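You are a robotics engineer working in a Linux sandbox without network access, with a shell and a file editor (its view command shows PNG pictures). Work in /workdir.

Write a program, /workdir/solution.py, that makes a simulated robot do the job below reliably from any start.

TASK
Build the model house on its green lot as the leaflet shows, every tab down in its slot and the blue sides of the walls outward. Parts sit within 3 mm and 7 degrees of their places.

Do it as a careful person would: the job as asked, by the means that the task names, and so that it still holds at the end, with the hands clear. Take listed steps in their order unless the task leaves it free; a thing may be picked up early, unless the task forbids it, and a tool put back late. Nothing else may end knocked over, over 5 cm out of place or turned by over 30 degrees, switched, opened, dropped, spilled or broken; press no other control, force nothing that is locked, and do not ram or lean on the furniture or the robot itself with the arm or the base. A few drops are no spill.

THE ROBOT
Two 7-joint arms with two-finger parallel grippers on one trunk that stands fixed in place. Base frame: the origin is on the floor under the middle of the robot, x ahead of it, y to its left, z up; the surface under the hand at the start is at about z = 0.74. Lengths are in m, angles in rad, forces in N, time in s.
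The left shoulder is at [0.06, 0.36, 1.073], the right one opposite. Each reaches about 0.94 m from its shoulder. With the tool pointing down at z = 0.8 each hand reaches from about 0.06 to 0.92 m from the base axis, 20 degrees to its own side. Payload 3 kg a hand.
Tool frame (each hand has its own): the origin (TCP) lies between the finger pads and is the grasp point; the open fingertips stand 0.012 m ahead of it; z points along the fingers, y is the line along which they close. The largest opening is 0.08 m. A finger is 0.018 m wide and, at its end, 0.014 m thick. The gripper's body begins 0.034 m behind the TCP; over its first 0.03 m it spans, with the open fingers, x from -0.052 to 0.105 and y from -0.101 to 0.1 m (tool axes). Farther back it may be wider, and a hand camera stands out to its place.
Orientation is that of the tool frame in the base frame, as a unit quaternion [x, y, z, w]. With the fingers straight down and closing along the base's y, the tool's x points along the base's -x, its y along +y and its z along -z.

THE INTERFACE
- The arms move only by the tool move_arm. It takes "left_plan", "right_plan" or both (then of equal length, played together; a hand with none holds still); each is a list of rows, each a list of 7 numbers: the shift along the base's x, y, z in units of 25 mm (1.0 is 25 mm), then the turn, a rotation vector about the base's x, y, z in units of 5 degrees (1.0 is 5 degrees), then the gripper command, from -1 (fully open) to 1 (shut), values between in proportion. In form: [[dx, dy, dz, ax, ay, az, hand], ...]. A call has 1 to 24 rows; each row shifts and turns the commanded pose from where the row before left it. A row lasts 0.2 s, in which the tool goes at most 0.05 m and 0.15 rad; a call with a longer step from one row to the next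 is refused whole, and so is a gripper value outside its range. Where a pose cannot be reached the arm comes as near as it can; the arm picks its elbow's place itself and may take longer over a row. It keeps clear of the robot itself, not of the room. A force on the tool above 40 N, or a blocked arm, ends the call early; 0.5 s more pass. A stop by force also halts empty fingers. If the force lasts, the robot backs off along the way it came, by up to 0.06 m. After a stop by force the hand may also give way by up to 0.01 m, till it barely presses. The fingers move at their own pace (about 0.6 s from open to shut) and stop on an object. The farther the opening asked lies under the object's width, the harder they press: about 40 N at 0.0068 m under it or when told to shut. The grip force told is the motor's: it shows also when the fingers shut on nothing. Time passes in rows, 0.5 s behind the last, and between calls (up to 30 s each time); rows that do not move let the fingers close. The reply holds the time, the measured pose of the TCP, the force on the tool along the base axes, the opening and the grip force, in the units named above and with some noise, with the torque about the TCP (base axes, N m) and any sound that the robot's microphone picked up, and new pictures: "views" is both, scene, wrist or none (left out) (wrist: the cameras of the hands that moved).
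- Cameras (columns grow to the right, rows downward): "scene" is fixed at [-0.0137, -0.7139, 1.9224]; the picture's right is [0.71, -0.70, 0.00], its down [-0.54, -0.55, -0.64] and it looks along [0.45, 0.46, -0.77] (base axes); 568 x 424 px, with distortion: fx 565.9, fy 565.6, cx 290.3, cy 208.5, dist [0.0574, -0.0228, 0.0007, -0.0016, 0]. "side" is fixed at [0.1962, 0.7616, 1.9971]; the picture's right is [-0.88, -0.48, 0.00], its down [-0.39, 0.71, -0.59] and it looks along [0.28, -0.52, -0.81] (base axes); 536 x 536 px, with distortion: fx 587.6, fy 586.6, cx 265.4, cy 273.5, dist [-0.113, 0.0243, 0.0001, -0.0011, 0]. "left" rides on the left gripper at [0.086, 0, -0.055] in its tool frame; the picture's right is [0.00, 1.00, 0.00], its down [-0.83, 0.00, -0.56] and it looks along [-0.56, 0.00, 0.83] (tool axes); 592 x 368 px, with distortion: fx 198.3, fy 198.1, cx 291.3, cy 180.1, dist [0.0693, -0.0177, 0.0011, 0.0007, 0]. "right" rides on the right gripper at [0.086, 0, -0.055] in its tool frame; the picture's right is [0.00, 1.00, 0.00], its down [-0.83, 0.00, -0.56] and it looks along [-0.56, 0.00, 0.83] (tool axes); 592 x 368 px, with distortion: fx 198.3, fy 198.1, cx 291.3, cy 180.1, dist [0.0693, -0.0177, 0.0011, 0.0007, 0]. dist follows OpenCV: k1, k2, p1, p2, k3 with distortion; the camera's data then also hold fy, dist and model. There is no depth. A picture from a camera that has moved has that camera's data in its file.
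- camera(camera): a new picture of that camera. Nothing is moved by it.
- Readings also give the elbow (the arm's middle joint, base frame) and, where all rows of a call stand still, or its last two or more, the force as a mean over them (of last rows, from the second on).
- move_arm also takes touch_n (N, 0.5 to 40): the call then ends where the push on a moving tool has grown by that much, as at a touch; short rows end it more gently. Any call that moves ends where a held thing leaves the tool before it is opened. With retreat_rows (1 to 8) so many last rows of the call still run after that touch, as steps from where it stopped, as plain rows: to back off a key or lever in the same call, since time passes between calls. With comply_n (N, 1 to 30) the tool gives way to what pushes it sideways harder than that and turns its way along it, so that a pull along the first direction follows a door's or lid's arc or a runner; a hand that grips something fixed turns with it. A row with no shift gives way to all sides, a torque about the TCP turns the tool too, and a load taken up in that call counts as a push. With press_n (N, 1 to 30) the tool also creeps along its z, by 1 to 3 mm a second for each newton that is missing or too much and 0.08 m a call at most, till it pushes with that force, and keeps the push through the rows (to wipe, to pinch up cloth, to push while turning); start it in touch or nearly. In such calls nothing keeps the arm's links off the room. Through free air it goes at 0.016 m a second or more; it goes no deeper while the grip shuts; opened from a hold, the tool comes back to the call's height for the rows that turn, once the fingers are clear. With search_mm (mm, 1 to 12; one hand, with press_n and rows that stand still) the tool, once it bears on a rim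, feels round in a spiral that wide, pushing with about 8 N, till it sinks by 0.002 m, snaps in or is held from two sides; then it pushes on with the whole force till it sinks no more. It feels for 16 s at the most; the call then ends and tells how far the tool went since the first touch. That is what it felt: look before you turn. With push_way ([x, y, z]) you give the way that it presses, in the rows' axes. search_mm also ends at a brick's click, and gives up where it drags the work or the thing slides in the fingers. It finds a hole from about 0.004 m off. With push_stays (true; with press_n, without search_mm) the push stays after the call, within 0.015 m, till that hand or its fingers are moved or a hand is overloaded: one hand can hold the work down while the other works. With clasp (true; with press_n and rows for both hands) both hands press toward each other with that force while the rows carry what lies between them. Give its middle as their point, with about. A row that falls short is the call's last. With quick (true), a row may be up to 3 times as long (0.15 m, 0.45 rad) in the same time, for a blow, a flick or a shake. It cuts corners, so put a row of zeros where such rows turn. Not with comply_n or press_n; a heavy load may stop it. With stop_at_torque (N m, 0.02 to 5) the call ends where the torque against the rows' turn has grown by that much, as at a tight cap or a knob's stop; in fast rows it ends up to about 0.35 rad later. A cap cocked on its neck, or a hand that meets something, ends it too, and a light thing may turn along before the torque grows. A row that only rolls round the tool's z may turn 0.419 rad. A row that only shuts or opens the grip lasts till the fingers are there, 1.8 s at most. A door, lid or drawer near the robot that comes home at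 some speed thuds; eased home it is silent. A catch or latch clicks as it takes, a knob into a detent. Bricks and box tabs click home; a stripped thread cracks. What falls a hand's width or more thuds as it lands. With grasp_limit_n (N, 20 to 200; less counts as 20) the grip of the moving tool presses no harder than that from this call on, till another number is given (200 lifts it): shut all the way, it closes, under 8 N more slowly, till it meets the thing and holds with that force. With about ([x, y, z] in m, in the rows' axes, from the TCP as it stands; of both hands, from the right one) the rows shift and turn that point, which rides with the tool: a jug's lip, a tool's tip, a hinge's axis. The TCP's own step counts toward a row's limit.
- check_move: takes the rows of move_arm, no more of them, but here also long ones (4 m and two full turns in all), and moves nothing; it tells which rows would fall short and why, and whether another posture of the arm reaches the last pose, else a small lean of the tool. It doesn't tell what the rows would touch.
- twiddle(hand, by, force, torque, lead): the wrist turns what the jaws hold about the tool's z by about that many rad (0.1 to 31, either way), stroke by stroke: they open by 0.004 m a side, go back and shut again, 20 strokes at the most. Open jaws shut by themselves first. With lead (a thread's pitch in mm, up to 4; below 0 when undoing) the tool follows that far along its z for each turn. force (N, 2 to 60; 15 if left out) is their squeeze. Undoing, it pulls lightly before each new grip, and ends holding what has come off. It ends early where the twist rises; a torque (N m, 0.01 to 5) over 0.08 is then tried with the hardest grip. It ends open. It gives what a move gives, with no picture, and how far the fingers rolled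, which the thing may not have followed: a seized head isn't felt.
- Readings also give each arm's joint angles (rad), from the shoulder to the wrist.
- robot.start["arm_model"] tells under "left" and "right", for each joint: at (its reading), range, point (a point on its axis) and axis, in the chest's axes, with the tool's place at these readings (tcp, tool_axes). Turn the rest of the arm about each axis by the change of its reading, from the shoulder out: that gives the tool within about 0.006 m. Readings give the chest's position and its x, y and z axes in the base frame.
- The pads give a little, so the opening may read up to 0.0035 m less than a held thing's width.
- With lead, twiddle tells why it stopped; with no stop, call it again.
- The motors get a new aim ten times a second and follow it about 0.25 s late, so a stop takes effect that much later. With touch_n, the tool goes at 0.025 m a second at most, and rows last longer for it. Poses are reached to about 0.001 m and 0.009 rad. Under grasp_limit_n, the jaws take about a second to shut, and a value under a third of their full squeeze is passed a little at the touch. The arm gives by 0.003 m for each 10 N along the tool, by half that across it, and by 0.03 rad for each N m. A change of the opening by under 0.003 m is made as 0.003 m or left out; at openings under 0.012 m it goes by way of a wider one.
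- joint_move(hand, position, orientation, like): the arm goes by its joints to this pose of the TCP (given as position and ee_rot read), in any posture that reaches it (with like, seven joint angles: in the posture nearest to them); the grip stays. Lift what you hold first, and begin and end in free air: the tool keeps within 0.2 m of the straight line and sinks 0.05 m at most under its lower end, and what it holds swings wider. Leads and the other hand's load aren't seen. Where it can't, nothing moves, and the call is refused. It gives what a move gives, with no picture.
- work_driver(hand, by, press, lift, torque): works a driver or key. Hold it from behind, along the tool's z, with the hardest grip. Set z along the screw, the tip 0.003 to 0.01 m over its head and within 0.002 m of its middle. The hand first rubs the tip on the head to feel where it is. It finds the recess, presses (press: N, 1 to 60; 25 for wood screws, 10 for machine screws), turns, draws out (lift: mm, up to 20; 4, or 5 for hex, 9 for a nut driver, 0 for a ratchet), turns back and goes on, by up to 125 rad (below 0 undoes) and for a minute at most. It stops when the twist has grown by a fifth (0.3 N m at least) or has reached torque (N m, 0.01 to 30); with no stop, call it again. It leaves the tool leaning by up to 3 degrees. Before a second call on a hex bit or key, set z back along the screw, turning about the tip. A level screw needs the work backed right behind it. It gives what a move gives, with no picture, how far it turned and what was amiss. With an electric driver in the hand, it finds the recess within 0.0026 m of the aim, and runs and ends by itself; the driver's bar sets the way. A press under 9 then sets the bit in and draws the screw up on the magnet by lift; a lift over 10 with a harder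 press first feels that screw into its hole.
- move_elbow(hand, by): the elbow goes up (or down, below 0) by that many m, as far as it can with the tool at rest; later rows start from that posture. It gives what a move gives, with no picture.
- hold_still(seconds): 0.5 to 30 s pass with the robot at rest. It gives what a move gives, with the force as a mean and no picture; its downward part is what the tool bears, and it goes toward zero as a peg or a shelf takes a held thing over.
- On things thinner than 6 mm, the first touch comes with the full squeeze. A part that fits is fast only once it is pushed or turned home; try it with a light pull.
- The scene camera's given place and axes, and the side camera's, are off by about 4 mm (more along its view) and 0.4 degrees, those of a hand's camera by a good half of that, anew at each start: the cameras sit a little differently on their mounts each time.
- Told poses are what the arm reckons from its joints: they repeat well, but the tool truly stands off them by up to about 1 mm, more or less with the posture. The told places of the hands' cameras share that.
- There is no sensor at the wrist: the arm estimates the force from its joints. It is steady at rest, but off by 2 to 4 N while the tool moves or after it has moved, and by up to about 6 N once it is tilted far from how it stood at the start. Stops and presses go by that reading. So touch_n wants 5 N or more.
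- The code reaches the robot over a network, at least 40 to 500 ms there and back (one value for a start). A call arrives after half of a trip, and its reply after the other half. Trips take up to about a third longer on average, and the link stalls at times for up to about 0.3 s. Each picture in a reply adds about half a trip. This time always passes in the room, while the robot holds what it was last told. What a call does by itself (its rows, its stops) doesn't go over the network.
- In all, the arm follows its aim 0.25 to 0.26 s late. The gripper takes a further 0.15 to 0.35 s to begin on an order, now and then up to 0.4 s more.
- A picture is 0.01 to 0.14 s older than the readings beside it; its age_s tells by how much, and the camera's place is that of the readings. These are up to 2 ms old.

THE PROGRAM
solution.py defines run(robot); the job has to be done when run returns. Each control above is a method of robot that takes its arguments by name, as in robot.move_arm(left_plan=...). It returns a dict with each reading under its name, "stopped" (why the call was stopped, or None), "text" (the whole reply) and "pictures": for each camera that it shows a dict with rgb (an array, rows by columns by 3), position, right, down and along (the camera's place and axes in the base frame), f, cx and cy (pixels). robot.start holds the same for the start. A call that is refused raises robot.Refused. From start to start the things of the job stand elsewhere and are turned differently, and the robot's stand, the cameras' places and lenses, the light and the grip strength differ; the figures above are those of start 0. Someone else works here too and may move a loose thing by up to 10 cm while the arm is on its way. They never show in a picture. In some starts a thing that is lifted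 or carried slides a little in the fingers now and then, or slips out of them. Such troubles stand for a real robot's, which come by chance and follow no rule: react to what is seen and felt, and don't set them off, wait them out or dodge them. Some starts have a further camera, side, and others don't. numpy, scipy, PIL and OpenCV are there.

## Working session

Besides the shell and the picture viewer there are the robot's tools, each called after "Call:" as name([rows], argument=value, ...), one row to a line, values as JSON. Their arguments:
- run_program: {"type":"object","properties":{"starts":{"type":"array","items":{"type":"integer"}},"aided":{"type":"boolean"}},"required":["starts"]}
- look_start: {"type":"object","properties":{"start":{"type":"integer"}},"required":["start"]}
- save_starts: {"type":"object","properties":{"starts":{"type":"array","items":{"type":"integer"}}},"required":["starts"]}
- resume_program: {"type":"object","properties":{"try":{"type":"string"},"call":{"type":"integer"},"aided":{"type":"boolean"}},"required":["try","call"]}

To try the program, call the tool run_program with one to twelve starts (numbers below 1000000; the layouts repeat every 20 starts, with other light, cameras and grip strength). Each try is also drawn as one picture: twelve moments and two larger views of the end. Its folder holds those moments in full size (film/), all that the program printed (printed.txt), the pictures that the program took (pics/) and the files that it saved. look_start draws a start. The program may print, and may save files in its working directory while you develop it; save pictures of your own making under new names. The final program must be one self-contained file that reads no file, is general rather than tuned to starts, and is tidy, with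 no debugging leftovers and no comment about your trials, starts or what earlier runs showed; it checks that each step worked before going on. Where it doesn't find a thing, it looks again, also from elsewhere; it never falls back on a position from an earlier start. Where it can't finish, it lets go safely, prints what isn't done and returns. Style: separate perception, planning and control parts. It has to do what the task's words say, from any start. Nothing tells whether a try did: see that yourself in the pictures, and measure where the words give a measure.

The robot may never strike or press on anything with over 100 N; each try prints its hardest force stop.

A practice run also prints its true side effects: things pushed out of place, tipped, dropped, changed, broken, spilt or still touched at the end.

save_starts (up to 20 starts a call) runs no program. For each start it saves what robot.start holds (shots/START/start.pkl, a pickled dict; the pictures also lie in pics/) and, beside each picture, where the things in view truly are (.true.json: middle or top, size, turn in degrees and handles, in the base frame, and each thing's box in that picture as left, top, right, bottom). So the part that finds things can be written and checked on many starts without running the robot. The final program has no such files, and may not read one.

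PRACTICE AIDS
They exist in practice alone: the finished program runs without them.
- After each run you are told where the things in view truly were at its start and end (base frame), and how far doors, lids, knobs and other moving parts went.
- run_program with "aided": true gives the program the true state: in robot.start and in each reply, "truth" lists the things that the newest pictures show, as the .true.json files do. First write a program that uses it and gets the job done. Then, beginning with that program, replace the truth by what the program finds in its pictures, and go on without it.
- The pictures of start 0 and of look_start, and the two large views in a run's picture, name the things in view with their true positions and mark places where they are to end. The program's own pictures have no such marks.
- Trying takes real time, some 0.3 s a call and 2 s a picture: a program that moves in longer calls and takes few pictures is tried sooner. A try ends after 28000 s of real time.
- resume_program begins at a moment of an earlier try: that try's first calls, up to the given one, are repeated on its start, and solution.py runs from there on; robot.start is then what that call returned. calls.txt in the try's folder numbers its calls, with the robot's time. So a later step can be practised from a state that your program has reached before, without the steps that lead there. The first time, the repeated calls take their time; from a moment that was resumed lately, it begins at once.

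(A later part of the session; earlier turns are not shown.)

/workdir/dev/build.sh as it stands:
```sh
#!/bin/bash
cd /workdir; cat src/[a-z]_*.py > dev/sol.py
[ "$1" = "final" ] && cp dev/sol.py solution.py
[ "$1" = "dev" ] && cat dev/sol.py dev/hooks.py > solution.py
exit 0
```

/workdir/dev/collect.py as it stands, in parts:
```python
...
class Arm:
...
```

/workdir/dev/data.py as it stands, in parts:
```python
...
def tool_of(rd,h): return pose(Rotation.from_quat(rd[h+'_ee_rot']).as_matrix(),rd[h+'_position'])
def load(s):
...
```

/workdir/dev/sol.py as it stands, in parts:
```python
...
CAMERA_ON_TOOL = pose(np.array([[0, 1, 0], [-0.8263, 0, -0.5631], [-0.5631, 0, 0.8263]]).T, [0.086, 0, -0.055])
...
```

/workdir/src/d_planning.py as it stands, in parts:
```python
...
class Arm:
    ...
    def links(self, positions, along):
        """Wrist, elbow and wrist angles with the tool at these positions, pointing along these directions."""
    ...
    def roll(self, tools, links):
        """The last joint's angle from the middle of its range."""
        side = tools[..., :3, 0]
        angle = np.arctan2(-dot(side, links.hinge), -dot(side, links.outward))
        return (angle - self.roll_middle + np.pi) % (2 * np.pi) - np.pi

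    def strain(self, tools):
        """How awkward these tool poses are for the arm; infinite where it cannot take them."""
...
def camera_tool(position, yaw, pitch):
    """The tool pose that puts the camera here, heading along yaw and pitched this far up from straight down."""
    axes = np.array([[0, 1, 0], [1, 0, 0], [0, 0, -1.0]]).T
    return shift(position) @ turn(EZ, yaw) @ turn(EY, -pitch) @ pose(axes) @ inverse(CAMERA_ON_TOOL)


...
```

```bash
cd /workdir && cat src/d_planning.py
```

```text
# =============================================================================================
# Planning
# =============================================================================================

MARGINS = {FINGER: 0.8 * MM, PALM: 2.5 * MM, WRIST: 10 * MM, LIMB: 10 * MM}
WIDEST = 79 * MM
BACK_OFF = 45 * MM


class Setback(Exception):
    """Something did not go as planned; the step is taken up again from what is then seen."""


class Arm:
    """Reach and shape of one arm, taken to work with its elbow up."""

    def __init__(self, name, start):
        model = start['arm_model'][name]
        points, axes = np.array(model['point']), np.array(model['axis'])
        hand = np.array(model['tcp']) - points[4]
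        self.name = name
        self.shoulder = np.array(start['chest position']) + points[0] @ np.array(start['chest axes'])
        self.upper, self.fore = np.linalg.norm([points[3] - points[0], points[4] - points[3]], axis=1)
        self.kink = np.arccos(abs(unit(points[4] - points[3]) @ axes[4]))
        self.hand_length, self.wrist_offset = abs(hand @ axes[6]), np.linalg.norm(np.cross(hand, axes[6]))
        self.roll_middle, self.roll_limit = np.mean(model['range'][6]), np.ptp(model['range'][6]) / 2

    def links(self, positions, along):
        """Wrist, elbow and wrist angles with the tool at these positions, pointing along these directions."""
        heel = positions - self.hand_length * along
        forearm = unit(unit(heel - self.shoulder) - 0.6 * EZ)
        for _ in range(4):
            outward = unit(forearm - dot(forearm, along)[..., None] * along)
            wrist = heel - self.wrist_offset * outward
            stretch = np.linalg.norm(wrist - self.shoulder, axis=-1, keepdims=True)
            line = (wrist - self.shoulder) / stretch
            up = unit(EZ - line * line[..., 2:])
            rise, dip = [np.arccos(np.clip((a ** 2 + stretch ** 2 - b ** 2) / (2 * a * stretch), -1, 1))
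                         for a, b in ((self.upper, self.fore), (self.fore, self.upper))]
            forearm = np.cos(dip + self.kink) * line - np.sin(dip + self.kink) * up
        hinge = np.cross(outward, along)
        return SimpleNamespace(
            wrist=wrist, elbow=self.shoulder + self.upper * (np.cos(rise) * line + np.sin(rise) * up), hinge=hinge,
            outward=outward, spare=self.upper + self.fore - stretch[..., 0],
            bend=np.arccos(np.clip(dot(forearm, along), -1, 1)),
            twist=np.arccos(np.clip(dot(np.cross(up, line), hinge), -1, 1)))

    def roll(self, tools, links):
        """The last joint's angle from the middle of its range."""
        side = tools[..., :3, 0]
        angle = np.arctan2(-dot(side, links.hinge), -dot(side, links.outward))
        return (angle - self.roll_middle + np.pi) % (2 * np.pi) - np.pi

    def strain(self, tools):
        """How awkward these tool poses are for the arm; infinite where it cannot take them."""
        links = self.links(tools[..., :3, 3], tools[..., :3, 2])
        roll = np.abs(self.roll(tools, links)) / self.roll_limit
        able = ((links.spare > 0.006) & (links.spare < 0.46) & (links.bend > 0.15) & (links.bend < 2.7)
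                & (links.twist < 2.0) & (roll < 0.93) & (links.wrist[..., 0] > 0.2))
        strain = (1.5 * np.exp(-np.abs(links.spare) / 0.015) + np.exp((links.spare - 0.46) / 0.04)
                  + 2 * np.exp(-links.bend / 0.22) + 0.5 * links.twist ** 2 + 0.2 * roll ** 2 + 1.5 * roll ** 12)
        return np.where(able, strain, np.inf)

    def sweep(self, start, goal):
        """Tool poses on a straight line, turning the way round that the last joint allows."""
        ends = np.array([start, goal])
        rolls = self.roll(ends, self.links(ends[:, :3, 3], ends[:, :3, 2])) + self.roll_middle
        swing = max(abs(rolls[1] - rolls[0]), angle_between(start, goal))
        count = int(max(distance_between(start, goal) / 0.02, swing / 0.14)) + 1
        share = np.arange(1, count + 1)[:, None] / count
        positions = start[:3, 3] + share * (goal[:3, 3] - start[:3, 3])
        along = unit(start[:3, 2] + share * (goal[:3, 2] - start[:3, 2]) - 0.4 * share * (1 - share) * EZ)
        links, angles = self.links(positions, along), rolls[0] + share * (rolls[1] - rolls[0])
        side = -np.cos(angles) * links.outward - np.sin(angles) * links.hinge
        return frames(np.cross(along, side), along, positions)

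    def shape(self, tool, opening):
        """The arm's parts with the tool at this pose, fingers first."""
        links = self.links(tool[:3, 3], tool[:3, 2])
        limbs = [Thing(LIMB, shift(far) @ bring(EZ, near - far))
                 for far, near in ((links.wrist, links.elbow), (links.elbow, self.shoulder))]
        return [*gripper(tool, opening), Thing(WRIST, shift(links.wrist) @ bring(EZ, links.hinge)), *limbs]


def gripper(tool, opening):
    return [*fingers(tool, opening), Thing(PALM, tool)]


def backed(tool, distance):
    return tool @ shift(0, 0, -distance)


class Obstacles:
    """Things to keep clear of, and the table under them if one is given."""

    def __init__(self, things, table=None):
        self.things, self.floor = things, table.height if table else -np.inf
        self.middles = np.array([thing.middle for thing in things]).reshape(-1, 3)
        self.radii = np.array([thing.kind.body.radius for thing in things])

    def room(self, movers, plenty=6 * MM):
        """The least clearance that the movers have beyond their margins, told up to `plenty`."""
        least = plenty
        for mover in movers:
            body, margin = mover.kind.body, MARGINS.get(mover.kind, 0)
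            least = min(least, lowest(mover.kind, mover.pose) - self.floor - margin)
            rough = body.distance(apply(inverse(mover.pose), self.middles)) - self.radii
            for k in np.flatnonzero(rough < least + margin):
                if least < 0:
                    return least
                thing = self.things[k]
                least = min(least, gap(body, mover.pose, thing.kind.body, thing.pose, least + margin) - margin)
        return least

    def hidden(self, points, eye):
        hidden = np.zeros(len(points), bool)
        way = points.mean(0) - eye
        nearest = eye + np.clip((self.middles - eye) @ way / (way @ way), 0, 1)[:, None] * way
        spread = np.linalg.norm(points - points.mean(0), axis=1).max()
        for k in np.flatnonzero(np.linalg.norm(self.middles - nearest, axis=1) < self.radii + spread):
            inward = inverse(self.things[k].pose)
            hidden |= self.things[k].kind.body.hides(apply(inward, points), apply(inward, eye), 1 * MM)
        return hidden


class Grasps:
    """Ways to hold a part: tool poses in its frame, the widths held, and what speaks against each."""

    # Points on the gripper's leading surfaces; the last column tells which finger they ride with.
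    PROBES = np.array(
        [(x, y, -34, 0) for x in (-17, 17) for y in range(-100, 101, 10)]
        + [(*corner, 0) for corner in box(17, 101, (-100, -100)) [::2] + box((-52, 110), 15, (-80, -48))]
        + [(x, side * y, z, side) for side in (-1, 1) for x in (-9, 9) for y, z in ((3, 12), (17, 12), (29, -22))],
        np.float32)

    def __init__(self, poses, widths, costs):
        self.poses, self.widths, self.costs = np.array(poses), np.array(widths), np.array(costs)

    def probes(self, tools, chosen):
        points = self.PROBES[:, :3] * np.float32(MM) + (
            self.widths[chosen, None] / 2 * self.PROBES[:, 3])[..., None].astype(np.float32) * EY.astype(np.float32)
        tools = tools.astype(np.float32)
        return points @ tools[:, :3, :3].transpose(0, 2, 1) + tools[:, None, :3, 3]


@lru_cache(None)
def grasps_of(kind):
    poses, widths, costs = [], [], []
    weight, angles = kind.skin.point.mean(0), np.arange(24)[:, None] * 15 * DEG
    for point, axis, width in kind.grips:
        point = np.array(point) * MM
        first = EY if abs(axis[2]) > 0.99 else unit(axis * axis[2] - EZ)
        along = np.cos(angles) * first + np.sin(angles) * np.cross(axis, first)
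        lever = np.linalg.norm((point - weight) * (1, 1, 0.3))
        for back in (0, 4 * MM, 8 * MM, 10.8 * MM):
            for tool in frames(axis, along, point - back * along):
                x, y, z = np.abs(apply(inverse(tool), kind.body.wire) - (0, 0, -70 * MM)).T
                if not ((x < 20 * MM) & (y < 103 * MM) & (z < 38 * MM)).any():
                    poses += [tool, tool @ HALF_TURN[1]]
                    widths += [width * MM] * 2
                    costs += [lever / 0.025 + 0.8 * (back / 0.01) ** 2] * 2
    return Grasps(poses, widths, costs)


class Destination:
    """Poses in which a part may be let go, what speaks against each, and the side it comes in from."""

    def __init__(self, seats, costs, side=np.zeros(3)):
        self.seats, self.costs, self.side = np.array(seats), np.array(costs, float), side


def in_order(costs, tries):
    """Indices of the finite costs, cheapest first."""
    order = np.argsort(costs, axis=None)[:tries]
    return zip(*np.unravel_index(order[np.isfinite(costs.take(order))], costs.shape))


def cheapest(plans, among):
    """The cheapest of the first few plans, or None."""
    return min(itertools.islice(filter(None, plans), among), key=lambda plan: plan.cost, default=None)


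def tightness(room):
    return 1.5 * (1 - room / (6 * MM)) ** 2


class Transfer:
    """Plans how one part gets from where it is to a destination: in one hand, or handed to the other."""

    def __init__(self, world, arms, part, destination):
        self.world, self.arms, self.part, self.destination = world, arms, part, destination
        self.scene = Obstacles(world.known(part), world.table)
        self.relief = Relief(world.known(part), world.table)
        self.relief.heights = cv2.erode(self.relief.heights, np.ones((3, 3), np.uint8))
        self.itself = Obstacles([Thing(part.kind, np.eye(4))])
        self.grasps = grasps_of(part.kind)
        for name in ('seat_costs', 'openings', 'can_pick', 'can_place'):
            setattr(self, name, lru_cache(None)(getattr(self, name)))

    def rough_costs(self, arm, at, grasps):
        """What speaks against each grasp with the part at this pose, by the quick tests alone."""
        tools = at @ grasps.poses
        costs = np.where(tools[:, 2, 2] < -0.4, 3.4 * (1 + tools[:, 2, 2]), np.inf)
        live = np.flatnonzero(np.isfinite(costs))
        costs[live] += arm.strain(tools[live])
        live = np.flatnonzero(np.isfinite(costs))
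        points = grasps.probes(tools[live], live)
        costs[live[(points[..., 2] < self.relief.at(points) - 0.5 * MM).any(1)]] = np.inf
        return costs

    def seat_costs(self, arm, grasps):
        return np.array([self.rough_costs(arm, seat, grasps) for seat in self.destination.seats]
                        ) + self.destination.costs[:, None]

    def openings(self, n):
        """The openings, widest first, with which the gripper gets on and off the part in this grasp."""
        grasp, width = self.grasps.poses[n], self.grasps.widths[n]
        if Obstacles([Thing(FINGER, finger.pose) for finger in fingers(grasp, width + 1.5 * MM)]).room(
                self.itself.things, 1 * MM) < 0:
            return []
        return [opening for opening in np.clip([width + 16 * MM, width + 9 * MM], 14 * MM, WIDEST)
                if all(self.itself.room(gripper(backed(grasp, back), opening), 1 * MM) >= 0
                       for back in (0, 0.012, 0.028))]

    def way_room(self, arm, tool, opening, *others):
        """The room for the hand at a tool pose, on its way back from there, and at some other poses."""
        least = 6 * MM
        for at in (tool, backed(tool, 0.015), backed(tool, BACK_OFF), *others):
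            least = min(least, self.scene.room(arm.shape(at, opening)) if np.isfinite(arm.strain(at)) else -1)
            if least < 0:
                break
        return least

    def can_pick(self, arm, n):
        tool = self.part.pose @ self.grasps.poses[n]
        plans = []
        for opening in self.openings(n):
            room = self.way_room(arm, tool, opening, shift(0, 0, 0.03) @ tool)
            if room >= 0:
                slack = (opening - self.grasps.widths[n]) / 2
                plans.append(SimpleNamespace(arm=arm, tool=tool, opening=opening, width=self.grasps.widths[n],
                                             cost=tightness(min(room, slack))))
        return cheapest(plans, 2)

    def can_place(self, arm, k, n):
        return self.openings(n) and self.placing(arm, k, self.grasps.poses[n], self.grasps.widths[n])

    def placing(self, arm, k, grasp, width):
        seat, opening = self.destination.seats[k], np.clip(width + 9 * MM, 14 * MM, WIDEST)
        room = self.way_room(arm, seat @ grasp, opening, shift(self.destination.side + 0.03 * EZ) @ seat @ grasp)
        return SimpleNamespace(seat=seat, index=k, opening=opening, cost=tightness(room)) if room >= 0 else None

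    def direct(self):
        """A grasp with which one hand can both take the part and put it in its place."""
        picks = np.array([self.rough_costs(arm, self.part.pose, self.grasps) for arm in self.arms]) + self.grasps.costs
        costs = picks[:, None] + np.array([self.seat_costs(arm, self.grasps) for arm in self.arms])

        def plans():
            for a, k, n in in_order(costs, 2500):
                pick = self.can_pick(self.arms[a], n)
                place = pick and self.can_place(self.arms[a], k, n)
                if place:
                    yield SimpleNamespace(pick=pick, cost=costs[a, k, n] + pick.cost + place.cost)

        return cheapest(plans(), 14)

    def by_handover(self):
        """A grasp with which one hand can take the part and pass it to the other."""
        costs = np.array([self.rough_costs(arm, self.part.pose, self.grasps) for arm in self.arms]) + self.grasps.costs

        def plans():
            tried = []
            for a, n in in_order(costs, 600):
                grasp = self.grasps.poses[n]
                repeated = any(a == b and distance_between(grasp, other) < 8 * MM and angle_between(grasp, other) < 0.4
                               for b, other in tried)
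                pick = not repeated and len(tried) < 30 and self.can_pick(self.arms[a], n)
                if pick:
                    tried.append((a, grasp))
                    passing = self.handover(self.arms[a], grasp, pick.width)
                    if passing:
                        yield SimpleNamespace(pick=pick, cost=costs[a, n] + pick.cost + passing.cost + 2.5)

        return cheapest(plans(), 4)

    def pick(self):
        plans = [self.direct()]
        if not plans[0] or plans[0].cost > 7:
            plans.append(self.by_handover())
        plan = cheapest(plans, 2)
        return plan and plan.pick

    def place(self, arm, grasp, width):
        """The seat to which this arm can bring the part, held as it is."""
        costs = self.seat_costs(arm, Grasps([grasp], [width], [0]))[:, 0]

        def plans():
            for k, in in_order(costs, 200):
                place = self.placing(arm, k, grasp, width)
                if place:
                    place.cost += costs[k]
                    yield place

        return cheapest(plans(), 6)

    def handover(self, giver, grasp, width):
        """Where the giver holds the part out, and how the other hand takes it so that it can place it."""
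        taker = next(arm for arm in self.arms if arm is not giver)
        seats = self.seat_costs(taker, self.grasps)
        relative = inverse(grasp) @ self.grasps.poses
        costs = seats.min(0) + self.grasps.costs + 0.8 * (relative[:, 2, 2] - 0.1) ** 2
        live = np.flatnonzero(np.isfinite(costs))
        points = self.grasps.probes(relative[live], live)
        for piece in gripper(np.eye(4), width):
            distances = piece.kind.body.distance(apply(inverse(piece.pose), points.reshape(-1, 3)))
            costs[live[(distances.reshape(points.shape[:2]) < 3 * MM).any(1)]] = np.inf
        release = min(width + 9 * MM, WIDEST)
        holding = Obstacles(gripper(np.eye(4), width) + gripper(np.eye(4), release)[:2]
                            + gripper(shift(0, 0, -0.02), release) + gripper(shift(0, 0, -BACK_OFF), release))

        def plans():
            meetings = 0
            for n, in in_order(costs, 150):
                for opening in self.openings(n)[:1]:
                    room = min(holding.room(gripper(backed(relative[n], back), opening), 8 * MM)
                               for back in (0, 0.02, BACK_OFF)) - 2 * MM
                    place = room >= 0 and cheapest((self.can_place(taker, k, n) for k, in in_order(seats[:, n], 6)), 1)
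                    if place and meetings < 12:
                        meetings += 1
                        meeting = self.meeting(giver, taker, relative[n], inverse(grasp), max(opening, release))
                        if meeting:
                            yield SimpleNamespace(
                                giver_tool=meeting.tool, grasp=self.grasps.poses[n], width=self.grasps.widths[n],
                                opening=opening, release=release,
                                cost=costs[n] + tightness(room) + place.cost + meeting.cost)

        return cheapest(plans(), 3)

    def meeting(self, giver, taker, relative, load, opening):
        """A pose for the giver's tool, low over the table, in which both arms are at ease."""
        turns = MEETING_TURNS[(MEETING_TURNS @ relative)[:, 2, 2] < 0.2]
        spots = np.array([(x, y, self.world.table.height + z) for x in (0.42, 0.52, 0.62)
                          for y in (-0.24, -0.12, 0, 0.12, 0.24) for z in (0.13, 0.19, 0.27)])
        tools = np.repeat(turns[None], len(spots), 0)
        tools[..., :3, 3] = spots[:, None]
        below = self.relief.at(spots) - self.world.table.height
        costs = giver.strain(tools) + (8 * (spots[:, 2] - spots[:, 2].min()) + 10 * below)[:, None]
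        live = np.isfinite(costs)
        costs[live] += taker.strain(tools[live] @ relative)
        for index in in_order(costs, 60):
            tool, taking = tools[index], tools[index] @ relative
            starts = backed(tool, BACK_OFF), backed(taking, BACK_OFF)
            giving = giver.shape(tool, opening)
            if (np.isfinite(giver.strain(starts[0]) + taker.strain(starts[1]))
                    and self.scene.room(giving + taker.shape(taking, opening) + [Thing(self.part.kind, tool @ load)],
                                        0.02) >= 0.02
                    and Obstacles(giving[3:]).room(taker.shape(taking, opening)[2:], 0.02) >= 0.02):
                return SimpleNamespace(tool=tool, cost=costs[index])
        return None


MEETING_TURNS = np.array([bring(EZ, way) @ spin for way in sphere_points(60) if way[2] < 0.2 for spin in ANY_TURN[::2]])


def seat_on_lot(world, step):
    """The destination of one step of the leaflet."""
    kind, at, side = step
    stops = [np.eye(4), *kind.leans]
    return Destination([world.lot.pose @ at @ stop @ twin for stop in stops for twin in kind.twins],
                       np.repeat(1.5 * np.arange(len(stops)), len(kind.twins)),
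                       world.lot.pose[:3, :2] @ side * 14 * MM)


def free_ground(world, part):
    """A destination on the bare table, well away from everything and from the edges."""
    table, rested = world.table, rested_pose(part, world.table)
    lying = rested if angle_between(rested, part.pose) < 40 * DEG else part.pose
    middle = apply(lying, part.kind.body.middle)
    spots = table.grid((0.36, table.low[1] + 0.12), (0.76, table.high[1] - 0.12), 0.03).reshape(-1, 3)
    free = np.min([thing.kind.body.distance(apply(inverse(thing.pose), spots + 0.005 * EZ))
                   for thing in world.known(part)], 0) - part.kind.body.radius
    costs = 2 * np.linalg.norm((spots - middle)[:, :2], axis=1) + 4 * np.exp(-free / 0.03)
    seats = []
    for k in np.argsort(costs)[:8]:
        for spin in ANY_TURN[::6]:
            seat = shift(spots[k]) @ spin @ shift(-middle) @ lying
            seats.append(shift(0, 0, table.height - lowest(part.kind, seat)) @ seat)
    return Destination(seats, np.repeat(np.sort(costs)[:8], 4))


def hover_pose(world, part, seat, side):
    """The lowest pose above and beside its seat in which the part is clear of everything."""
    scene = Obstacles(world.known(part), world.table)
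    poses = [shift(side + height * MM * EZ) @ seat for height in range(22, 130, 4)]
    return next((at for at in poses if scene.room([Thing(part.kind, at)], 9 * MM) >= 8 * MM), poses[-1])


def plan_route(arm, start, goal, opening, load, scene):
    """Legs of tool poses (up, across, down) on the lowest way that is clear, or None.

    load is the part in the hand, posed in the tool's frame.
    """
    def clear(tools, wanted):
        for tool in tools:
            movers = arm.shape(tool, opening) + ([Thing(load.kind, tool @ load.pose)] if load else [])
            if scene.room(movers, wanted + 1 * MM) < wanted:
                return False
        return True

    far = np.linalg.norm((goal - start)[:2, 3]) > 0.05
    bottom = max(min(start[2, 3], goal[2, 3]), scene.floor + (0.12 if far and not load else 0))
    for wanted in (0.012, 0.004) if load else (0.022, 0.006):
        for height in np.arange(bottom, scene.floor + 0.42, 0.02):
            up, over = [shift(0, 0, max(0, height - end[2, 3])) @ end for end in (start, goal)]
            across = arm.sweep(up, over)
            if np.isfinite(arm.strain(across[len(across) // 4:])).all() and clear([up, over, *across[::-1]], wanted):
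                rise, fall = between(start, up, 0.02, 1), between(over, goal, 0.02, 1)
                if clear(rise[1:], -3 * MM) and clear(fall, -3 * MM):
                    return [leg for leg, length in ((rise, up[2, 3] - start[2, 3]), (list(across), 1),
                                                    (fall, over[2, 3] - goal[2, 3])) if length > 1e-6]
    return None


def camera_tool(position, yaw, pitch):
    """The tool pose that puts the camera here, heading along yaw and pitched this far up from straight down."""
    axes = np.array([[0, 1, 0], [1, 0, 0], [0, 0, -1.0]]).T
    return shift(position) @ turn(EZ, yaw) @ turn(EY, -pitch) @ pose(axes) @ inverse(CAMERA_ON_TOOL)


@lru_cache(None)
def sight_poses():
    """Lines of sight onto the origin, and tool poses with the camera at the origin that look along them."""
    lines, tools, askew = [], [], []
    for azimuth, elevation, aside in itertools.product(np.arange(0, 360, 15) * DEG, np.array([24, 36, 48, 60, 74]) * DEG,
                                                       (-28 * DEG, 0, 28 * DEG)):
        lines.append(np.r_[np.cos(elevation) * np.array([np.cos(azimuth), np.sin(azimuth)]), -np.sin(elevation)])
        tools.append(camera_tool(np.zeros(3), azimuth + aside, 104 * DEG - elevation))
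        askew.append(abs(aside))
    return np.array(lines), np.array(tools), np.array(askew)


def plan_view(arm, start, points, distance, scene, screens, avoid=(), elevation=50):
    """A tool pose from which the camera sees these points, from a side unlike the lines to avoid."""
    lines, tools, askew = [np.concatenate([array] * 2) for array in sight_poses()]
    ranges = np.repeat([distance, 1.3 * distance], len(lines) // 2)
    eyes = points.mean(0) - ranges[:, None] * lines
    tools[:, :3, 3] += eyes
    costs = (arm.strain(tools) + askew + 2 * (ranges / distance - 1) + (np.arcsin(-lines[:, 2]) / DEG - elevation) ** 2 / 900
             + np.linalg.norm(tools[:, :3, 3] - start[:3, 3], axis=1) + 0.1 * (3 - (tools * start)[:, :3, :3].sum((1, 2))))
    for line in avoid:
        costs += 3 * np.exp(-(np.arccos(np.clip(lines @ line, -1, 1)) / (35 * DEG)) ** 2)

    def plans():
        for k, in in_order(costs, 250):
            if scene.room(arm.shape(tools[k], WIDEST), 0.026) >= 0.025:
                yield SimpleNamespace(arm=arm, tool=tools[k], cost=costs[k] + 5 * screens.hidden(points, eyes[k]).mean())

    return cheapest(plans(), 30)
```

```bash
cd /workdir && cat src/e_control.py; cat dev/data.py; cat dev/t5.py; cat dev/collect.py
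```

```text
# =============================================================================================
# Control
# =============================================================================================

# Strides and swings per row of 0.2 s.
TRAVEL, CARRY, CAREFUL, GUARDED, CREEP = (0.045, 0.145), (0.022, 0.1), (0.008, 0.05), (0.0025, 0.02), (0.001, 0.01)
TOUCH = 9.0


class Hand:
    """One arm and its gripper: moves them, and keeps track of what they were told and what they hold."""

    def __init__(self, rig, name):
        self.rig, self.name, self.arm, self.eye = rig, name, Arm(name, rig.robot.start), Eye()
        self.aim, self.opening = self.tool, 80 * MM
        self.part = self.load = self.held_width = None

    @property
    def tool(self):
        reading = self.rig.reading
        return pose(Rotation.from_quat(reading[self.name + '_ee_rot']).as_matrix(), reading[self.name + '_position'])

    @property
    def width(self):
        return self.rig.reading[self.name + '_gripper_width']

    @property
    def shape(self):
        return self.arm.shape(self.tool, self.width)

    def rows(self, poses):
        rows, last = [], self.aim
        for at in poses:
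            step = difference(at, last)
            rows.append([*(step[:3] / 0.025).tolist(), *(step[3:] / (5 * DEG)).tolist(), 1 - float(self.opening) / 0.04])
            last = at
        return rows

    def play(self, poses, **guards):
        """Play one pose per row. Returns why the robot stopped early, or None."""
        for first in range(0, len(poses), 24):
            some = poses[first:first + 24]
            reply = self.rig.robot.move_arm(**{self.name + '_plan': self.rows(some)}, **guards)
            self.rig.reading = reply
            self.aim = self.tool if reply['stopped'] or 'commanded pose is now' in reply['text'] else some[-1]
            if self.part:
                self.part.pose = self.tool @ self.load
                if self.width < 0.45 * self.held_width or 'left the tool' in (reply['stopped'] or ''):
                    part, self.part = self.part, None
                    raise Dropped(part)
            if reply['stopped']:
                return reply['stopped']
        return None

    def timed(self, poses, pace, start=None):
        """One pose per row along a path, at a pace; it comes to rest at the end."""
        path = [self.aim if start is None else start, *poses]
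        spans = [max(distance_between(a, b) / pace[0], angle_between(a, b) / pace[1], 1e-9) for a, b in zip(path, path[1:])]
        marks, timed = np.r_[0, np.cumsum(spans)], []
        for mark in np.linspace(0, marks[-1], int(np.ceil(marks[-1])) + 1)[1:]:
            k = min(np.searchsorted(marks, mark), len(spans))
            timed.append(nudge(path[k - 1], difference(path[k], path[k - 1]) * (mark - marks[k - 1]) / spans[k - 1]))
        return timed + [path[-1]]

    def follow(self, legs, pace):
        """Go through free air, and check that the hand got there."""
        poses = []
        for leg in legs:
            poses += self.timed(leg, pace, poses[-1] if poses else None)
        if self.play(poses):
            raise Setback('the %s hand was stopped on its way' % self.name)
        if distance_between(self.tool, poses[-1]) > 5 * MM or angle_between(self.tool, poses[-1]) > 3 * DEG:
            raise Setback('the %s hand could not reach its goal' % self.name)

    def feel(self, *stages):
        """Go to each (pose, pace) in turn, stopping at a touch. Returns whether something was touched."""
        poses = []
        for goal, pace in stages:
            poses += self.timed([goal], pace, poses[-1] if poses else None)
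        return bool(self.play(poses, touch_n=TOUCH))

    def set_opening(self, opening):
        self.opening = opening
        self.play([self.aim])

    def take(self, part, width):
        """Close on a part, and check by the opening that it is between the fingers."""
        self.set_opening(0)
        if not max(width - 5 * MM, 1 * MM) < self.width < width + 4 * MM:
            raise Setback('the fingers did not close on the ' + part.kind.name)
        self.part, self.load, self.held_width = part, inverse(self.tool) @ part.pose, self.width

    def let_go(self, opening):
        self.part = None
        self.set_opening(opening)


class Dropped(Setback):
    def __init__(self, part):
        super().__init__('the %s slipped out of the fingers' % part.kind.name)
        self.part = part


class Rig:
    """The robot: its two hands and its latest readings."""

    def __init__(self, robot):
        self.robot, self.reading = robot, robot.start
        self.hands = [Hand(self, name) for name in ('left', 'right')]

    def other(self, hand):
        return self.hands[hand is self.hands[0]]

    def hand_of(self, arm):
        return next(hand for hand in self.hands if hand.arm is arm)

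    def move_both(self, goals):
        """Both empty hands at once, on straight lines high above the table."""
        paths = [hand.timed(hand.arm.sweep(hand.aim, goal), TRAVEL) for hand, goal in zip(self.hands, goals)]
        count = max(map(len, paths))
        paths = [path + path[-1:] * (count - len(path)) for path in paths]
        for first in range(0, count, 24):
            self.reading = self.robot.move_arm(**{hand.name + '_plan': hand.rows(path[first:first + 24])
                                                  for hand, path in zip(self.hands, paths)})
            for hand, path in zip(self.hands, paths):
                hand.aim = hand.tool if self.reading['stopped'] else path[first:first + 24][-1]
            if self.reading['stopped']:
                raise Setback('the hands were stopped on their way')

    def picture(self, hand, table):
        picture = self.robot.camera(camera=hand.name)['pictures'][hand.name]
        return View(hand.eye, picture, fingers(hand.tool, hand.width) + self.other(hand).shape, table)
import pickle,sys,time
sys.path.insert(0,'/workdir/dev')
from sol import *
import sol
np.set_printoptions(precision=2,suppress=True,linewidth=170)
KINDS=[LOT,HALL,CROSS,CROSS,WINDOW_WALL,DOOR_WALL,GABLE,GABLE,FENCE,CHIMNEY,PORCH,CYPRESS,CYPRESS,CHERRY,SIGN,ROOF]
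def tool_of(rd,h): return pose(Rotation.from_quat(rd[h+'_ee_rot']).as_matrix(),rd[h+'_position'])
def load(s):
    TT,AM,L=pickle.load(open(f'/workdir/runs/007_start{s}/log.pkl','rb'))
    eyes={h:Eye() for h in('left','right')}; V=[]; table=Table()
    for tag,h,rd,p in L:
        p=dict(p); p['rgb']=cv2.imdecode(p['rgb'],1); o='left' if h=='right' else 'right'
        parts=fingers(tool_of(rd,h),rd[h+'_gripper_width'])+fingers(tool_of(rd,o),.08)+[Thing(PALM,tool_of(rd,o))]
        v=View(eyes[h],p,parts,table); v.tag=tag; v.hand=h; V.append(v)
    table.find_sides(V[:8]); things=[]
    for k,t in zip(KINDS,TT):
        R=turn(EZ,t['yaw']*DEG); T=shift(t['centre'])@R@shift(-k.body.middle); th=Thing(k,T); th.truth=t; things.append(th)
    return eyes,V,things
def overlay(v,things,scale=1,box=None):
    v.expect([]); c=v.backdrop.copy().draw([t for t in things if t.pose is not None],v.camera)
    im=cv2.resize(v.rgb[:,:,::-1],None,fx=scale,fy=scale,interpolation=cv2.INTER_CUBIC)
    for t in things:
        if t.pose is None: continue
        e=match_edges(v,t,c,2)
        if e is None: continue
        px=v.pixels(apply(inverse(v.camera),e.point))
        for p,m,s in zip(px,e.miss,e.sure):
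            q=((p+.5)*scale-.5).round().astype(int)
            if 0<=q[0]<im.shape[1] and 0<=q[1]<im.shape[0]: im[q[1],q[0]]=(0,255,255) if abs(m)<1 and s>.5 else (0,0,255)
    if box is not None:
        c=(v.pixels(apply(inverse(v.camera),box[0]))*scale); im=cv2.getRectSubPix(im,box[1],tuple(np.round(c)+(np.array(box[1])%2==0)*.5))
    return im[::-1,::-1].copy()
def sheet(ims,cols,name='/workdir/v/a.png'):
    ims=list(ims)
    while len(ims)%cols: ims.append(ims[0]*0)
    cv2.imwrite(name,np.vstack([np.hstack(ims[i:i+cols]) for i in range(0,len(ims),cols)]))
def rectify(v,T,xr,yr,res,grid=10,ax=(0,1),off=0):
    a=np.arange(xr[0],xr[1],res); b=np.arange(yr[1],yr[0],-res); A,B=np.meshgrid(a,b); X=np.full(A.shape+(3,),off*MM); X[...,ax[0]]=A*MM; X[...,ax[1]]=B*MM
    p=v.pixels(apply(inverse(v.camera)@T,X)).astype(np.float32); im=cv2.remap(v.rgb,p,None,cv2.INTER_CUBIC)[:,:,::-1].copy()
    if grid:
        ov=im.copy()
        for g in range(int(np.ceil(xr[0]/grid))*grid,int(xr[1]),grid):
            x=int(round((g-xr[0])/res)); cv2.line(ov,(x,0),(x,im.shape[0]),(0,255,255),1)
            if g%(2*grid)==0: cv2.putText(im,str(g),(x+1,12),0,0.4,(0,0,255),1)
        for g in range(int(np.ceil(yr[0]/grid))*grid,int(yr[1]),grid):
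            y=int(round((yr[1]-g)/res)); cv2.line(ov,(0,y),(im.shape[1],y),(0,255,255),1)
            if g%(2*grid)==0: cv2.putText(im,str(g),(1,y-1),0,0.4,(0,0,255),1)
        im=cv2.addWeighted(im,0.75,ov,0.25,0)
    return im
def calibrate(eyes,V,things):
    lot=things[0]; W=V[:14]
    for v in W: v.expect([t for t in things[1:] if t.truth['tilt']<5])
    m={e:Freedom(np.eye(4),(2,2,4),.35) for e in eyes.values()}
    adjust({lot:Freedom(lot.pose,(5,5,2),(.1,.1,3))},W,(6,5,4,3,2,2),{v:Freedom(np.eye(4),.3,.08) for v in W},m)
    return m
from data import *
def err(th,tr):
    t=tr.truth; R=th.pose[:3,:3]; tilt=np.degrees(np.arccos(R[2,2])); dy=(heading(th.pose)/DEG-t['yaw']+180)%360-180
    if len(th.kind.twins)==2: dy=(dy+90)%180-90
    if len(th.kind.twins)>2: dy=0
    return np.linalg.norm(th.middle-t['centre'])*1e3,dy,tilt-t['tilt']
if __name__=='__main__':
  for s in map(int,sys.argv[1:]):
    eyes,V,things=load(s); table=V[0].table; S=V[:8]; known=[]; out=[]; t0=time.time()
    for kind in (STAND,LOT,RACK,STRIP,ROOF,CHIMNEY,CHERRY,CYPRESS,CYPRESS,SIGN,PORCH):
        r=search(kind,S,known,table,level=kind in(LOT,RACK,STRIP)) if kind is not STAND else (lambda t:(t,judge(t,S)))(find_stand(S,table))
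        if r is None: out.append(kind.name+' NONE'); continue
        th,f=r; known.append(th)
        if kind is LOT:
            e0=err(th,things[0]); things[0].pose=th.pose; calibrate(eyes,V,things); th.pose=things[0].pose
        if kind is RACK:
            c=(things[1].middle+things[8].middle)/2; e=(np.linalg.norm((th.middle-c)[:2])*1e3,(heading(th.pose)/DEG-things[1].truth['yaw']+90)%180-90,0); known+=things[1:9]
        elif kind is STRIP: e=(np.linalg.norm((apply(th.pose,np.array([-.125,0,0]))-things[9].middle)[:2])*1e3,0,0)
        elif kind is STAND: e=(th.pose[0,3]*100,heading(th.pose)/DEG,0)
        else: e=min(err(th,t) for t in things if t.kind is kind)
        out.append('%s %.0f/%.0f/%.0f (%.1f %.2f)'%(kind.name[:4],*e,f.colour,f.edges))
    print(s,table.low[1].round(2),table.high[1].round(2),' '.join(out),round(time.time()-t0))
    sheet([overlay(V[i],known) for i in (0,1,2,6)],2)
import numpy as np, cv2, pickle, time
from scipy.spatial.transform import Rotation as Rot

def Rz(a): return Rot.from_rotvec([0,0,a]).as_matrix()
def Ry(a): return Rot.from_rotvec([0,a,0]).as_matrix()
def Rx(a): return Rot.from_rotvec([a,0,0]).as_matrix()
DOWN=np.diag([-1.,1,-1])
CAM_POS=np.array([0.086,0,-0.055]); CAM_AX=np.array([[0,1,0],[-0.8263,0,-0.5631],[-0.5631,0,0.8263]]).T
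class Arm:
    def __init__(s,robot,hand):
        s.r=robot; s.h=hand; s.last=robot.start; s.g=-1.0
    @property
    def p(s): return np.array(s.last[s.h+'_position'])
    @property
    def R(s): return Rot.from_quat(s.last[s.h+'_ee_rot']).as_matrix()
    def call(s,rows,**kw):
        s.last=s.r.move_arm(**{s.h+'_plan':[list(map(float,r)) for r in rows]},**kw); return s.last
    def go(s,p,R=None,g=None,step=0.04,rstep=0.14,**kw):
        if g is not None: s.g=g
        R=s.R if R is None else R
        d=np.array(p)-s.p; w=Rot.from_matrix(R@s.R.T).as_rotvec()
        n=int(max(1,np.ceil(np.linalg.norm(d)/step),np.ceil(np.linalg.norm(w)/rstep)))
        row=list(d/n/0.025)+list(w/n/np.radians(5))+[s.g]
        while n>0:
            k=min(n,24); r=s.call([row]*k,**kw); n-=k
            if r['stopped']: print('stopped',r['stopped']); break
        return r
    def look(s,campos,yaw,pitch):
        R=Rz(np.radians(yaw))@Ry(-np.radians(pitch-34.27))@DOWN
        p=np.array(campos)-R@CAM_POS
        s.go(p,R)
        print('look',s.h,np.round(s.p-p,4),round(np.degrees(Rot.from_matrix(R@s.R.T).magnitude()),2), s.last[s.h+'_joint angles'])
        return s.r.camera(camera=s.h)
import os,socket
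LOG=[]
def keep(tag,r):
    for n,p in r['pictures'].items():
        p=dict(p); p['rgb']=cv2.imencode('.png',p['rgb'])[1]
        LOG.append((tag,n,{k:v for k,v in r.items() if k not in('pictures','text','truth')},p))
def tool(cam,yaw,pitch):
    R=Rz(np.radians(yaw))@Ry(-np.radians(pitch-34.27))@DOWN
    return np.array(cam)-R@CAM_POS,R
def aim(target,dist,yaw,pitch,below=0.2):
    R=Rz(np.radians(yaw))@Ry(-np.radians(pitch-34.27))@DOWN
    ax=R@CAM_AX
    cam=np.array(target)-dist*(ax[:,2]*np.cos(below)-ax[:,1]*np.sin(below))
    return cam-R@CAM_POS,R
def both(robot,last,goals,tag=None):
    st={}
    for h,(p,R) in goals.items():
        st[h]=(np.array(p)-last[h+'_position'],Rot.from_matrix(R@Rot.from_quat(last[h+'_ee_rot']).as_matrix().T).as_rotvec())
    n=int(min(23,max(max(1,np.ceil(np.linalg.norm(d)/.045),np.ceil(np.linalg.norm(w)/.145)) for d,w in st.values())))
    r=robot.move_arm(**{h+'_plan':[list(d/n/.025)+list(w/n/np.radians(5))+[-1]]*n+[[0]*6+[-1]] for h,(d,w) in st.items()},**({'views':'wrist'} if tag else {}))
    if r['stopped']: print(r['stopped'])
    if tag: keep(tag,r)
    return r
def run(robot):
    t0=time.time(); r=robot.start; TT=r['truth']; T={t['name']:t for t in TT}
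    for x,y in ((.42,.2),(.62,.2),(.62,.45),(.42,.45)):
        r=both(robot,r,{'left':tool([x,y,1.1],0,28),'right':tool([x,-y,1.1],0,28)},'survey')
    c=np.array(T['model lot']['centre']); c[2]=.76
    park={'left':([.45,.45,1.1],DOWN),'right':([.45,-.45,1.1],DOWN)}
    for h,s in(('left',1),('right',-1)):
        for yaw,pitch,d in ((70*s,30,.22),(-20*s,50,.3),(-105*s,30,.22)):
            r=both(robot,r,{h:aim(c,d,yaw,pitch)},'cal')
        r=both(robot,r,{h:park[h]})
    w=T['window wall']
    for yaw in(-40,40): r=both(robot,r,{'left':aim(w['centre'],.22,w['yaw']+yaw,35)},'rack')
    r=both(robot,r,{'left':park['left']})
    for t in TT[9:]:
        p=t['centre']; a=np.degrees(np.arctan2(p[1]+.36,p[0]-.06))
        for yaw in(-45,45):
            q,R=aim(p[:2]+[.76],.22,a+yaw,35 if p[0]<.78 else 48); q[2]=max(q[2],.89)
            r=both(robot,r,{'right':(q,R)},t['name'])
    pickle.dump((TT,robot.start['arm_model'],LOG),open('log.pkl','wb'))
    print(socket.gethostname(),os.cpu_count(),os.getcwd(),round(time.time()-t0),round(time.process_time(),1))
```

```bash
cd /workdir && dev/build.sh && cat > dev/t6.py <<'EOF'
from data import *
st=pickle.load(open('/workdir/shots/0/start.pkl','rb'))
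print(st['arm_model']['left']['range'], st['arm_model']['left']['at'])
arms={h:Arm(h,st) for h in('left','right')}
a=arms['left']; print({k:v for k,v in vars(a).items()})
TT,AM,L=pickle.load(open(f'/workdir/runs/007_start0/log.pkl','rb'))
for tag,h,rd,p in L:
    a=arms[h]; T=tool_of(rd,h); l=a.links(T[:3,3],T[:3,2]); q=np.array(rd[h+'_joint angles'])
    print(h[0],q,'roll %.2f bend %.2f twist %.2f spare %.3f'%(a.roll(T,l)+a.roll_middle,l.bend,l.twist,l.spare),(l.elbow-rd[h+'_elbow'])*1e3,'%.2f'%a.strain(T))
T=camera_tool([.5,.1,1.1],0.3,0.4); print(T@CAMERA_ON_TOOL)
EOF
cd dev && OMP_NUM_THREADS=1 python t6.py
```

```text
[[-2.86234, 2.86234], [-1.72788, 1.72788], [-2.86234, 2.86234], [0.10472, 3.03687], [-2.86234, 2.86234], [-0.57596, 3.12414], [-3.64774, 2.07694]] [0.10105, 0.08482, -0.00384, 2.16054, 0.00105, 0.89605, 0.09634]
{'name': 'left', 'shoulder': array([0.06, 0.36, 1.07]), 'upper': np.float64(0.32663305099147577), 'fore': np.float64(0.39274207821418883), 'kink': np.float64(0.21152383777088188), 'hand_length': np.float64(0.20700425), 'wrist_offset': np.float64(0.08800149504803882), 'roll_middle': np.float64(-0.7854000000000001), 'roll_limit': np.float64(2.86234)}
r [ 0.15 -0.14  0.18  2.31  0.07  1.08  0.3 ] roll -0.32 bend 1.08 twist 0.04 spare 0.280 [ 3.   -7.71  0.36] 0.03
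l [ 0.22 -0.15  0.11  2.31  0.06  1.08  0.3 ] roll 0.31 bend 1.08 twist 0.04 spare 0.281 [ 1.4   5.45 -0.49] 0.06
r [ 0.12  0.44  0.14  1.54 -0.03  1.28  0.26] roll -0.22 bend 1.28 twist 0.03 spare 0.099 [-3.05 11.78  0.51] 0.02
l [ 0.18  0.44  0.07  1.53 -0.01  1.28  0.25] roll 0.23 bend 1.28 twist 0.03 spare 0.099 [-1.11 -6.41  0.07] 0.03
r [-0.14  0.39  0.01  1.61 -0.02  1.25 -0.13] roll 0.13 bend 1.25 twist 0.02 spare 0.113 [ 0.17  0.26 -0.06] 0.03
l [-0.09  0.39 -0.05  1.6   0.    1.26 -0.14] roll -0.13 bend 1.26 twist 0.02 spare 0.111 [-0.76  4.73  0.28] 0.02
r [-0.17 -0.19 -0.02  2.36 -0.02  1.08 -0.18] roll 0.18 bend 1.08 twist 0.02 spare 0.296 [ 0.71  1.1  -0.25] 0.05
l [-0.11 -0.2  -0.08  2.37 -0.04  1.07 -0.16] roll -0.17 bend 1.07 twist 0.02 spare 0.299 [ 0.74 -4.55  0.03] 0.04
l [0.27 0.31 0.21 2.12 0.01 0.7  1.69] roll 1.62 bend 0.70 twist 0.12 spare 0.229 [ -8.68 -17.87   0.25] 0.42
l [ 0.25 -0.09  0.3   2.57 -0.09  0.4   0.28] roll 0.33 bend 0.40 twist 0.16 spare 0.357 [ 4.98  7.55 -0.19] 0.44
l [ 0.23  0.36  0.33  2.06 -0.26  0.78 -1.11] roll -1.21 bend 0.77 twist 0.10 spare 0.215 [-17.21 -27.06   1.82] 0.07
r [ 0.44  0.54  0.27  1.78 -0.09  0.82  1.95] roll -1.84 bend 0.83 twist 0.09 spare 0.148 [-21.43  26.47   2.45] 0.08
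r [ 0.31  0.17  0.46  2.25 -0.37  0.52  0.71] roll -0.61 bend 0.50 twist 0.23 spare 0.266 [-16.53  15.67   0.34] 0.24
r [ 0.21  0.67  0.63  1.67 -0.54  1.   -0.78] roll 1.04 bend 0.92 twist 0.09 spare 0.128 [-56.92  61.71  17.03] 0.12
l [-0.12  0.43  0.07  1.87 -0.04  0.83 -0.36] roll -0.39 bend 0.83 twist 0.00 spare 0.168 [ 0.56 -7.58 -0.25] 0.05
l [ 0.09  0.44 -0.16  1.86  0.07  0.84  0.95] roll 1.01 bend 0.83 twist 0.01 spare 0.166 [-1.53 17.77  1.25] 0.13
r [-0.29  0.28  0.67  2.24 -0.29  0.69  0.99] roll -0.80 bend 0.67 twist 0.02 spare 0.263 [-19.66  49.68   4.89] 0.10
r [-0.59  0.38  0.96  2.23 -0.46  0.73 -0.47] roll 0.80 bend 0.66 twist 0.02 spare 0.265 [-34.3   87.3   15.53] 0.17
r [-0.32  0.64  0.4   1.63 -0.31  0.93  0.97] roll -0.80 bend 0.90 twist 0.01 spare 0.118 [-1.25 51.77  6.32] 0.03
r [-0.56  0.74  0.7   1.61 -0.53  0.98 -0.49] roll 0.80 bend 0.90 twist 0.02 spare 0.118 [-1.31 95.35 22.52] 0.10
r [-0.75  0.04  0.54  2.52 -0.04  0.59  0.83] roll -0.80 bend 0.59 twist 0.01 spare 0.341 [ 1.59  6.26 -0.  ] 0.19
r [-0.75  0.03  0.53  2.53 -0.01  0.57 -0.79] roll 0.81 bend 0.58 twist 0.02 spare 0.344 [ 1.26  5.1  -0.32] 0.26
r [-0.52  0.39  0.32  2.01 -0.2   0.76  0.92] roll -0.80 bend 0.75 twist 0.02 spare 0.202 [ 6.59 33.51  2.21] 0.07
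r [-0.78  0.45  0.59  2.   -0.33  0.79 -0.56] roll 0.79 bend 0.76 twist 0.01 spare 0.202 [14.04 65.37  8.27] 0.13
r [-0.43 -0.18  1.05  2.67  0.27  0.56  0.6 ] roll -0.81 bend 0.55 twist 0.03 spare 0.391 [ 28.5  -43.71   4.42] 0.34
r [-0.18 -0.12  0.77  2.67  0.18  0.56 -0.93] roll 0.81 bend 0.55 twist 0.02 spare 0.389 [ 15.58 -23.91   1.16] 0.40
r [-0.33  0.52  0.28  1.81 -0.19  0.84  0.91] roll -0.79 bend 0.83 twist 0.00 spare 0.155 [ 2.75 34.63  1.86] 0.05
r [-0.58  0.57  0.56  1.81 -0.37  0.85 -0.56] roll 0.81 bend 0.81 twist 0.02 spare 0.157 [ 5.75 71.48 10.74] 0.11
r [-0.09  0.62  0.36  1.65 -0.27  0.91  0.95] roll -0.80 bend 0.89 twist 0.00 spare 0.122 [-10.47  45.21   4.72] 0.04
r [-0.32  0.7   0.64  1.64 -0.47  0.95 -0.52] roll 0.80 bend 0.88 twist 0.01 spare 0.123 [-17.66  82.97  17.22] 0.10
[[-0.3   0.88  0.37  0.5 ]
 [ 0.96  0.27  0.12  0.1 ]
 [ 0.    0.39 -0.92  1.1 ]
 [ 0.    0.    0.    1.  ]]
```

```bash
cd /workdir && python -c "
import pickle,numpy as np
np.set_printoptions(precision=3,suppress=True)
st=pickle.load(open('/workdir/shots/0/start.pkl','rb'))
for h in ('left','right'):
    m=st['arm_model'][h]; print(h,m['range'][6],m['at']); print(np.array(m['axis'])); print(np.array(m['tool_axes']))
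"
```

```text
left [-3.64774, 2.07694] [0.10105, 0.08482, -0.00384, 2.16054, 0.00105, 0.89605, 0.09634]
[[ 0.     0.    -1.   ]
 [ 0.101  0.995  0.   ]
 [-0.084  0.009 -0.996]
 [ 0.097  0.995  0.   ]
 [-0.777  0.075  0.625]
 [ 0.096  0.995 -0.001]
 [ 0.     0.001  1.   ]]
[[-1.     0.     0.   ]
 [ 0.     1.    -0.001]
 [ 0.    -0.001 -1.   ]]
right [-3.64774, 2.07694] [0.10507, -0.24365, 0.12566, 2.36806, 0.03491, 1.01526, 0.20892]
[[ 0.     0.     1.   ]
 [-0.105  0.995  0.   ]
 [-0.24  -0.025  0.97 ]
 [-0.225  0.974 -0.03 ]
 [ 0.832  0.176 -0.527]
 [-0.207  0.978 -0.001]
 [ 0.001 -0.001 -1.   ]]
[[-1.     0.    -0.001]
 [ 0.     1.    -0.001]
 [ 0.001 -0.001 -1.   ]]
```

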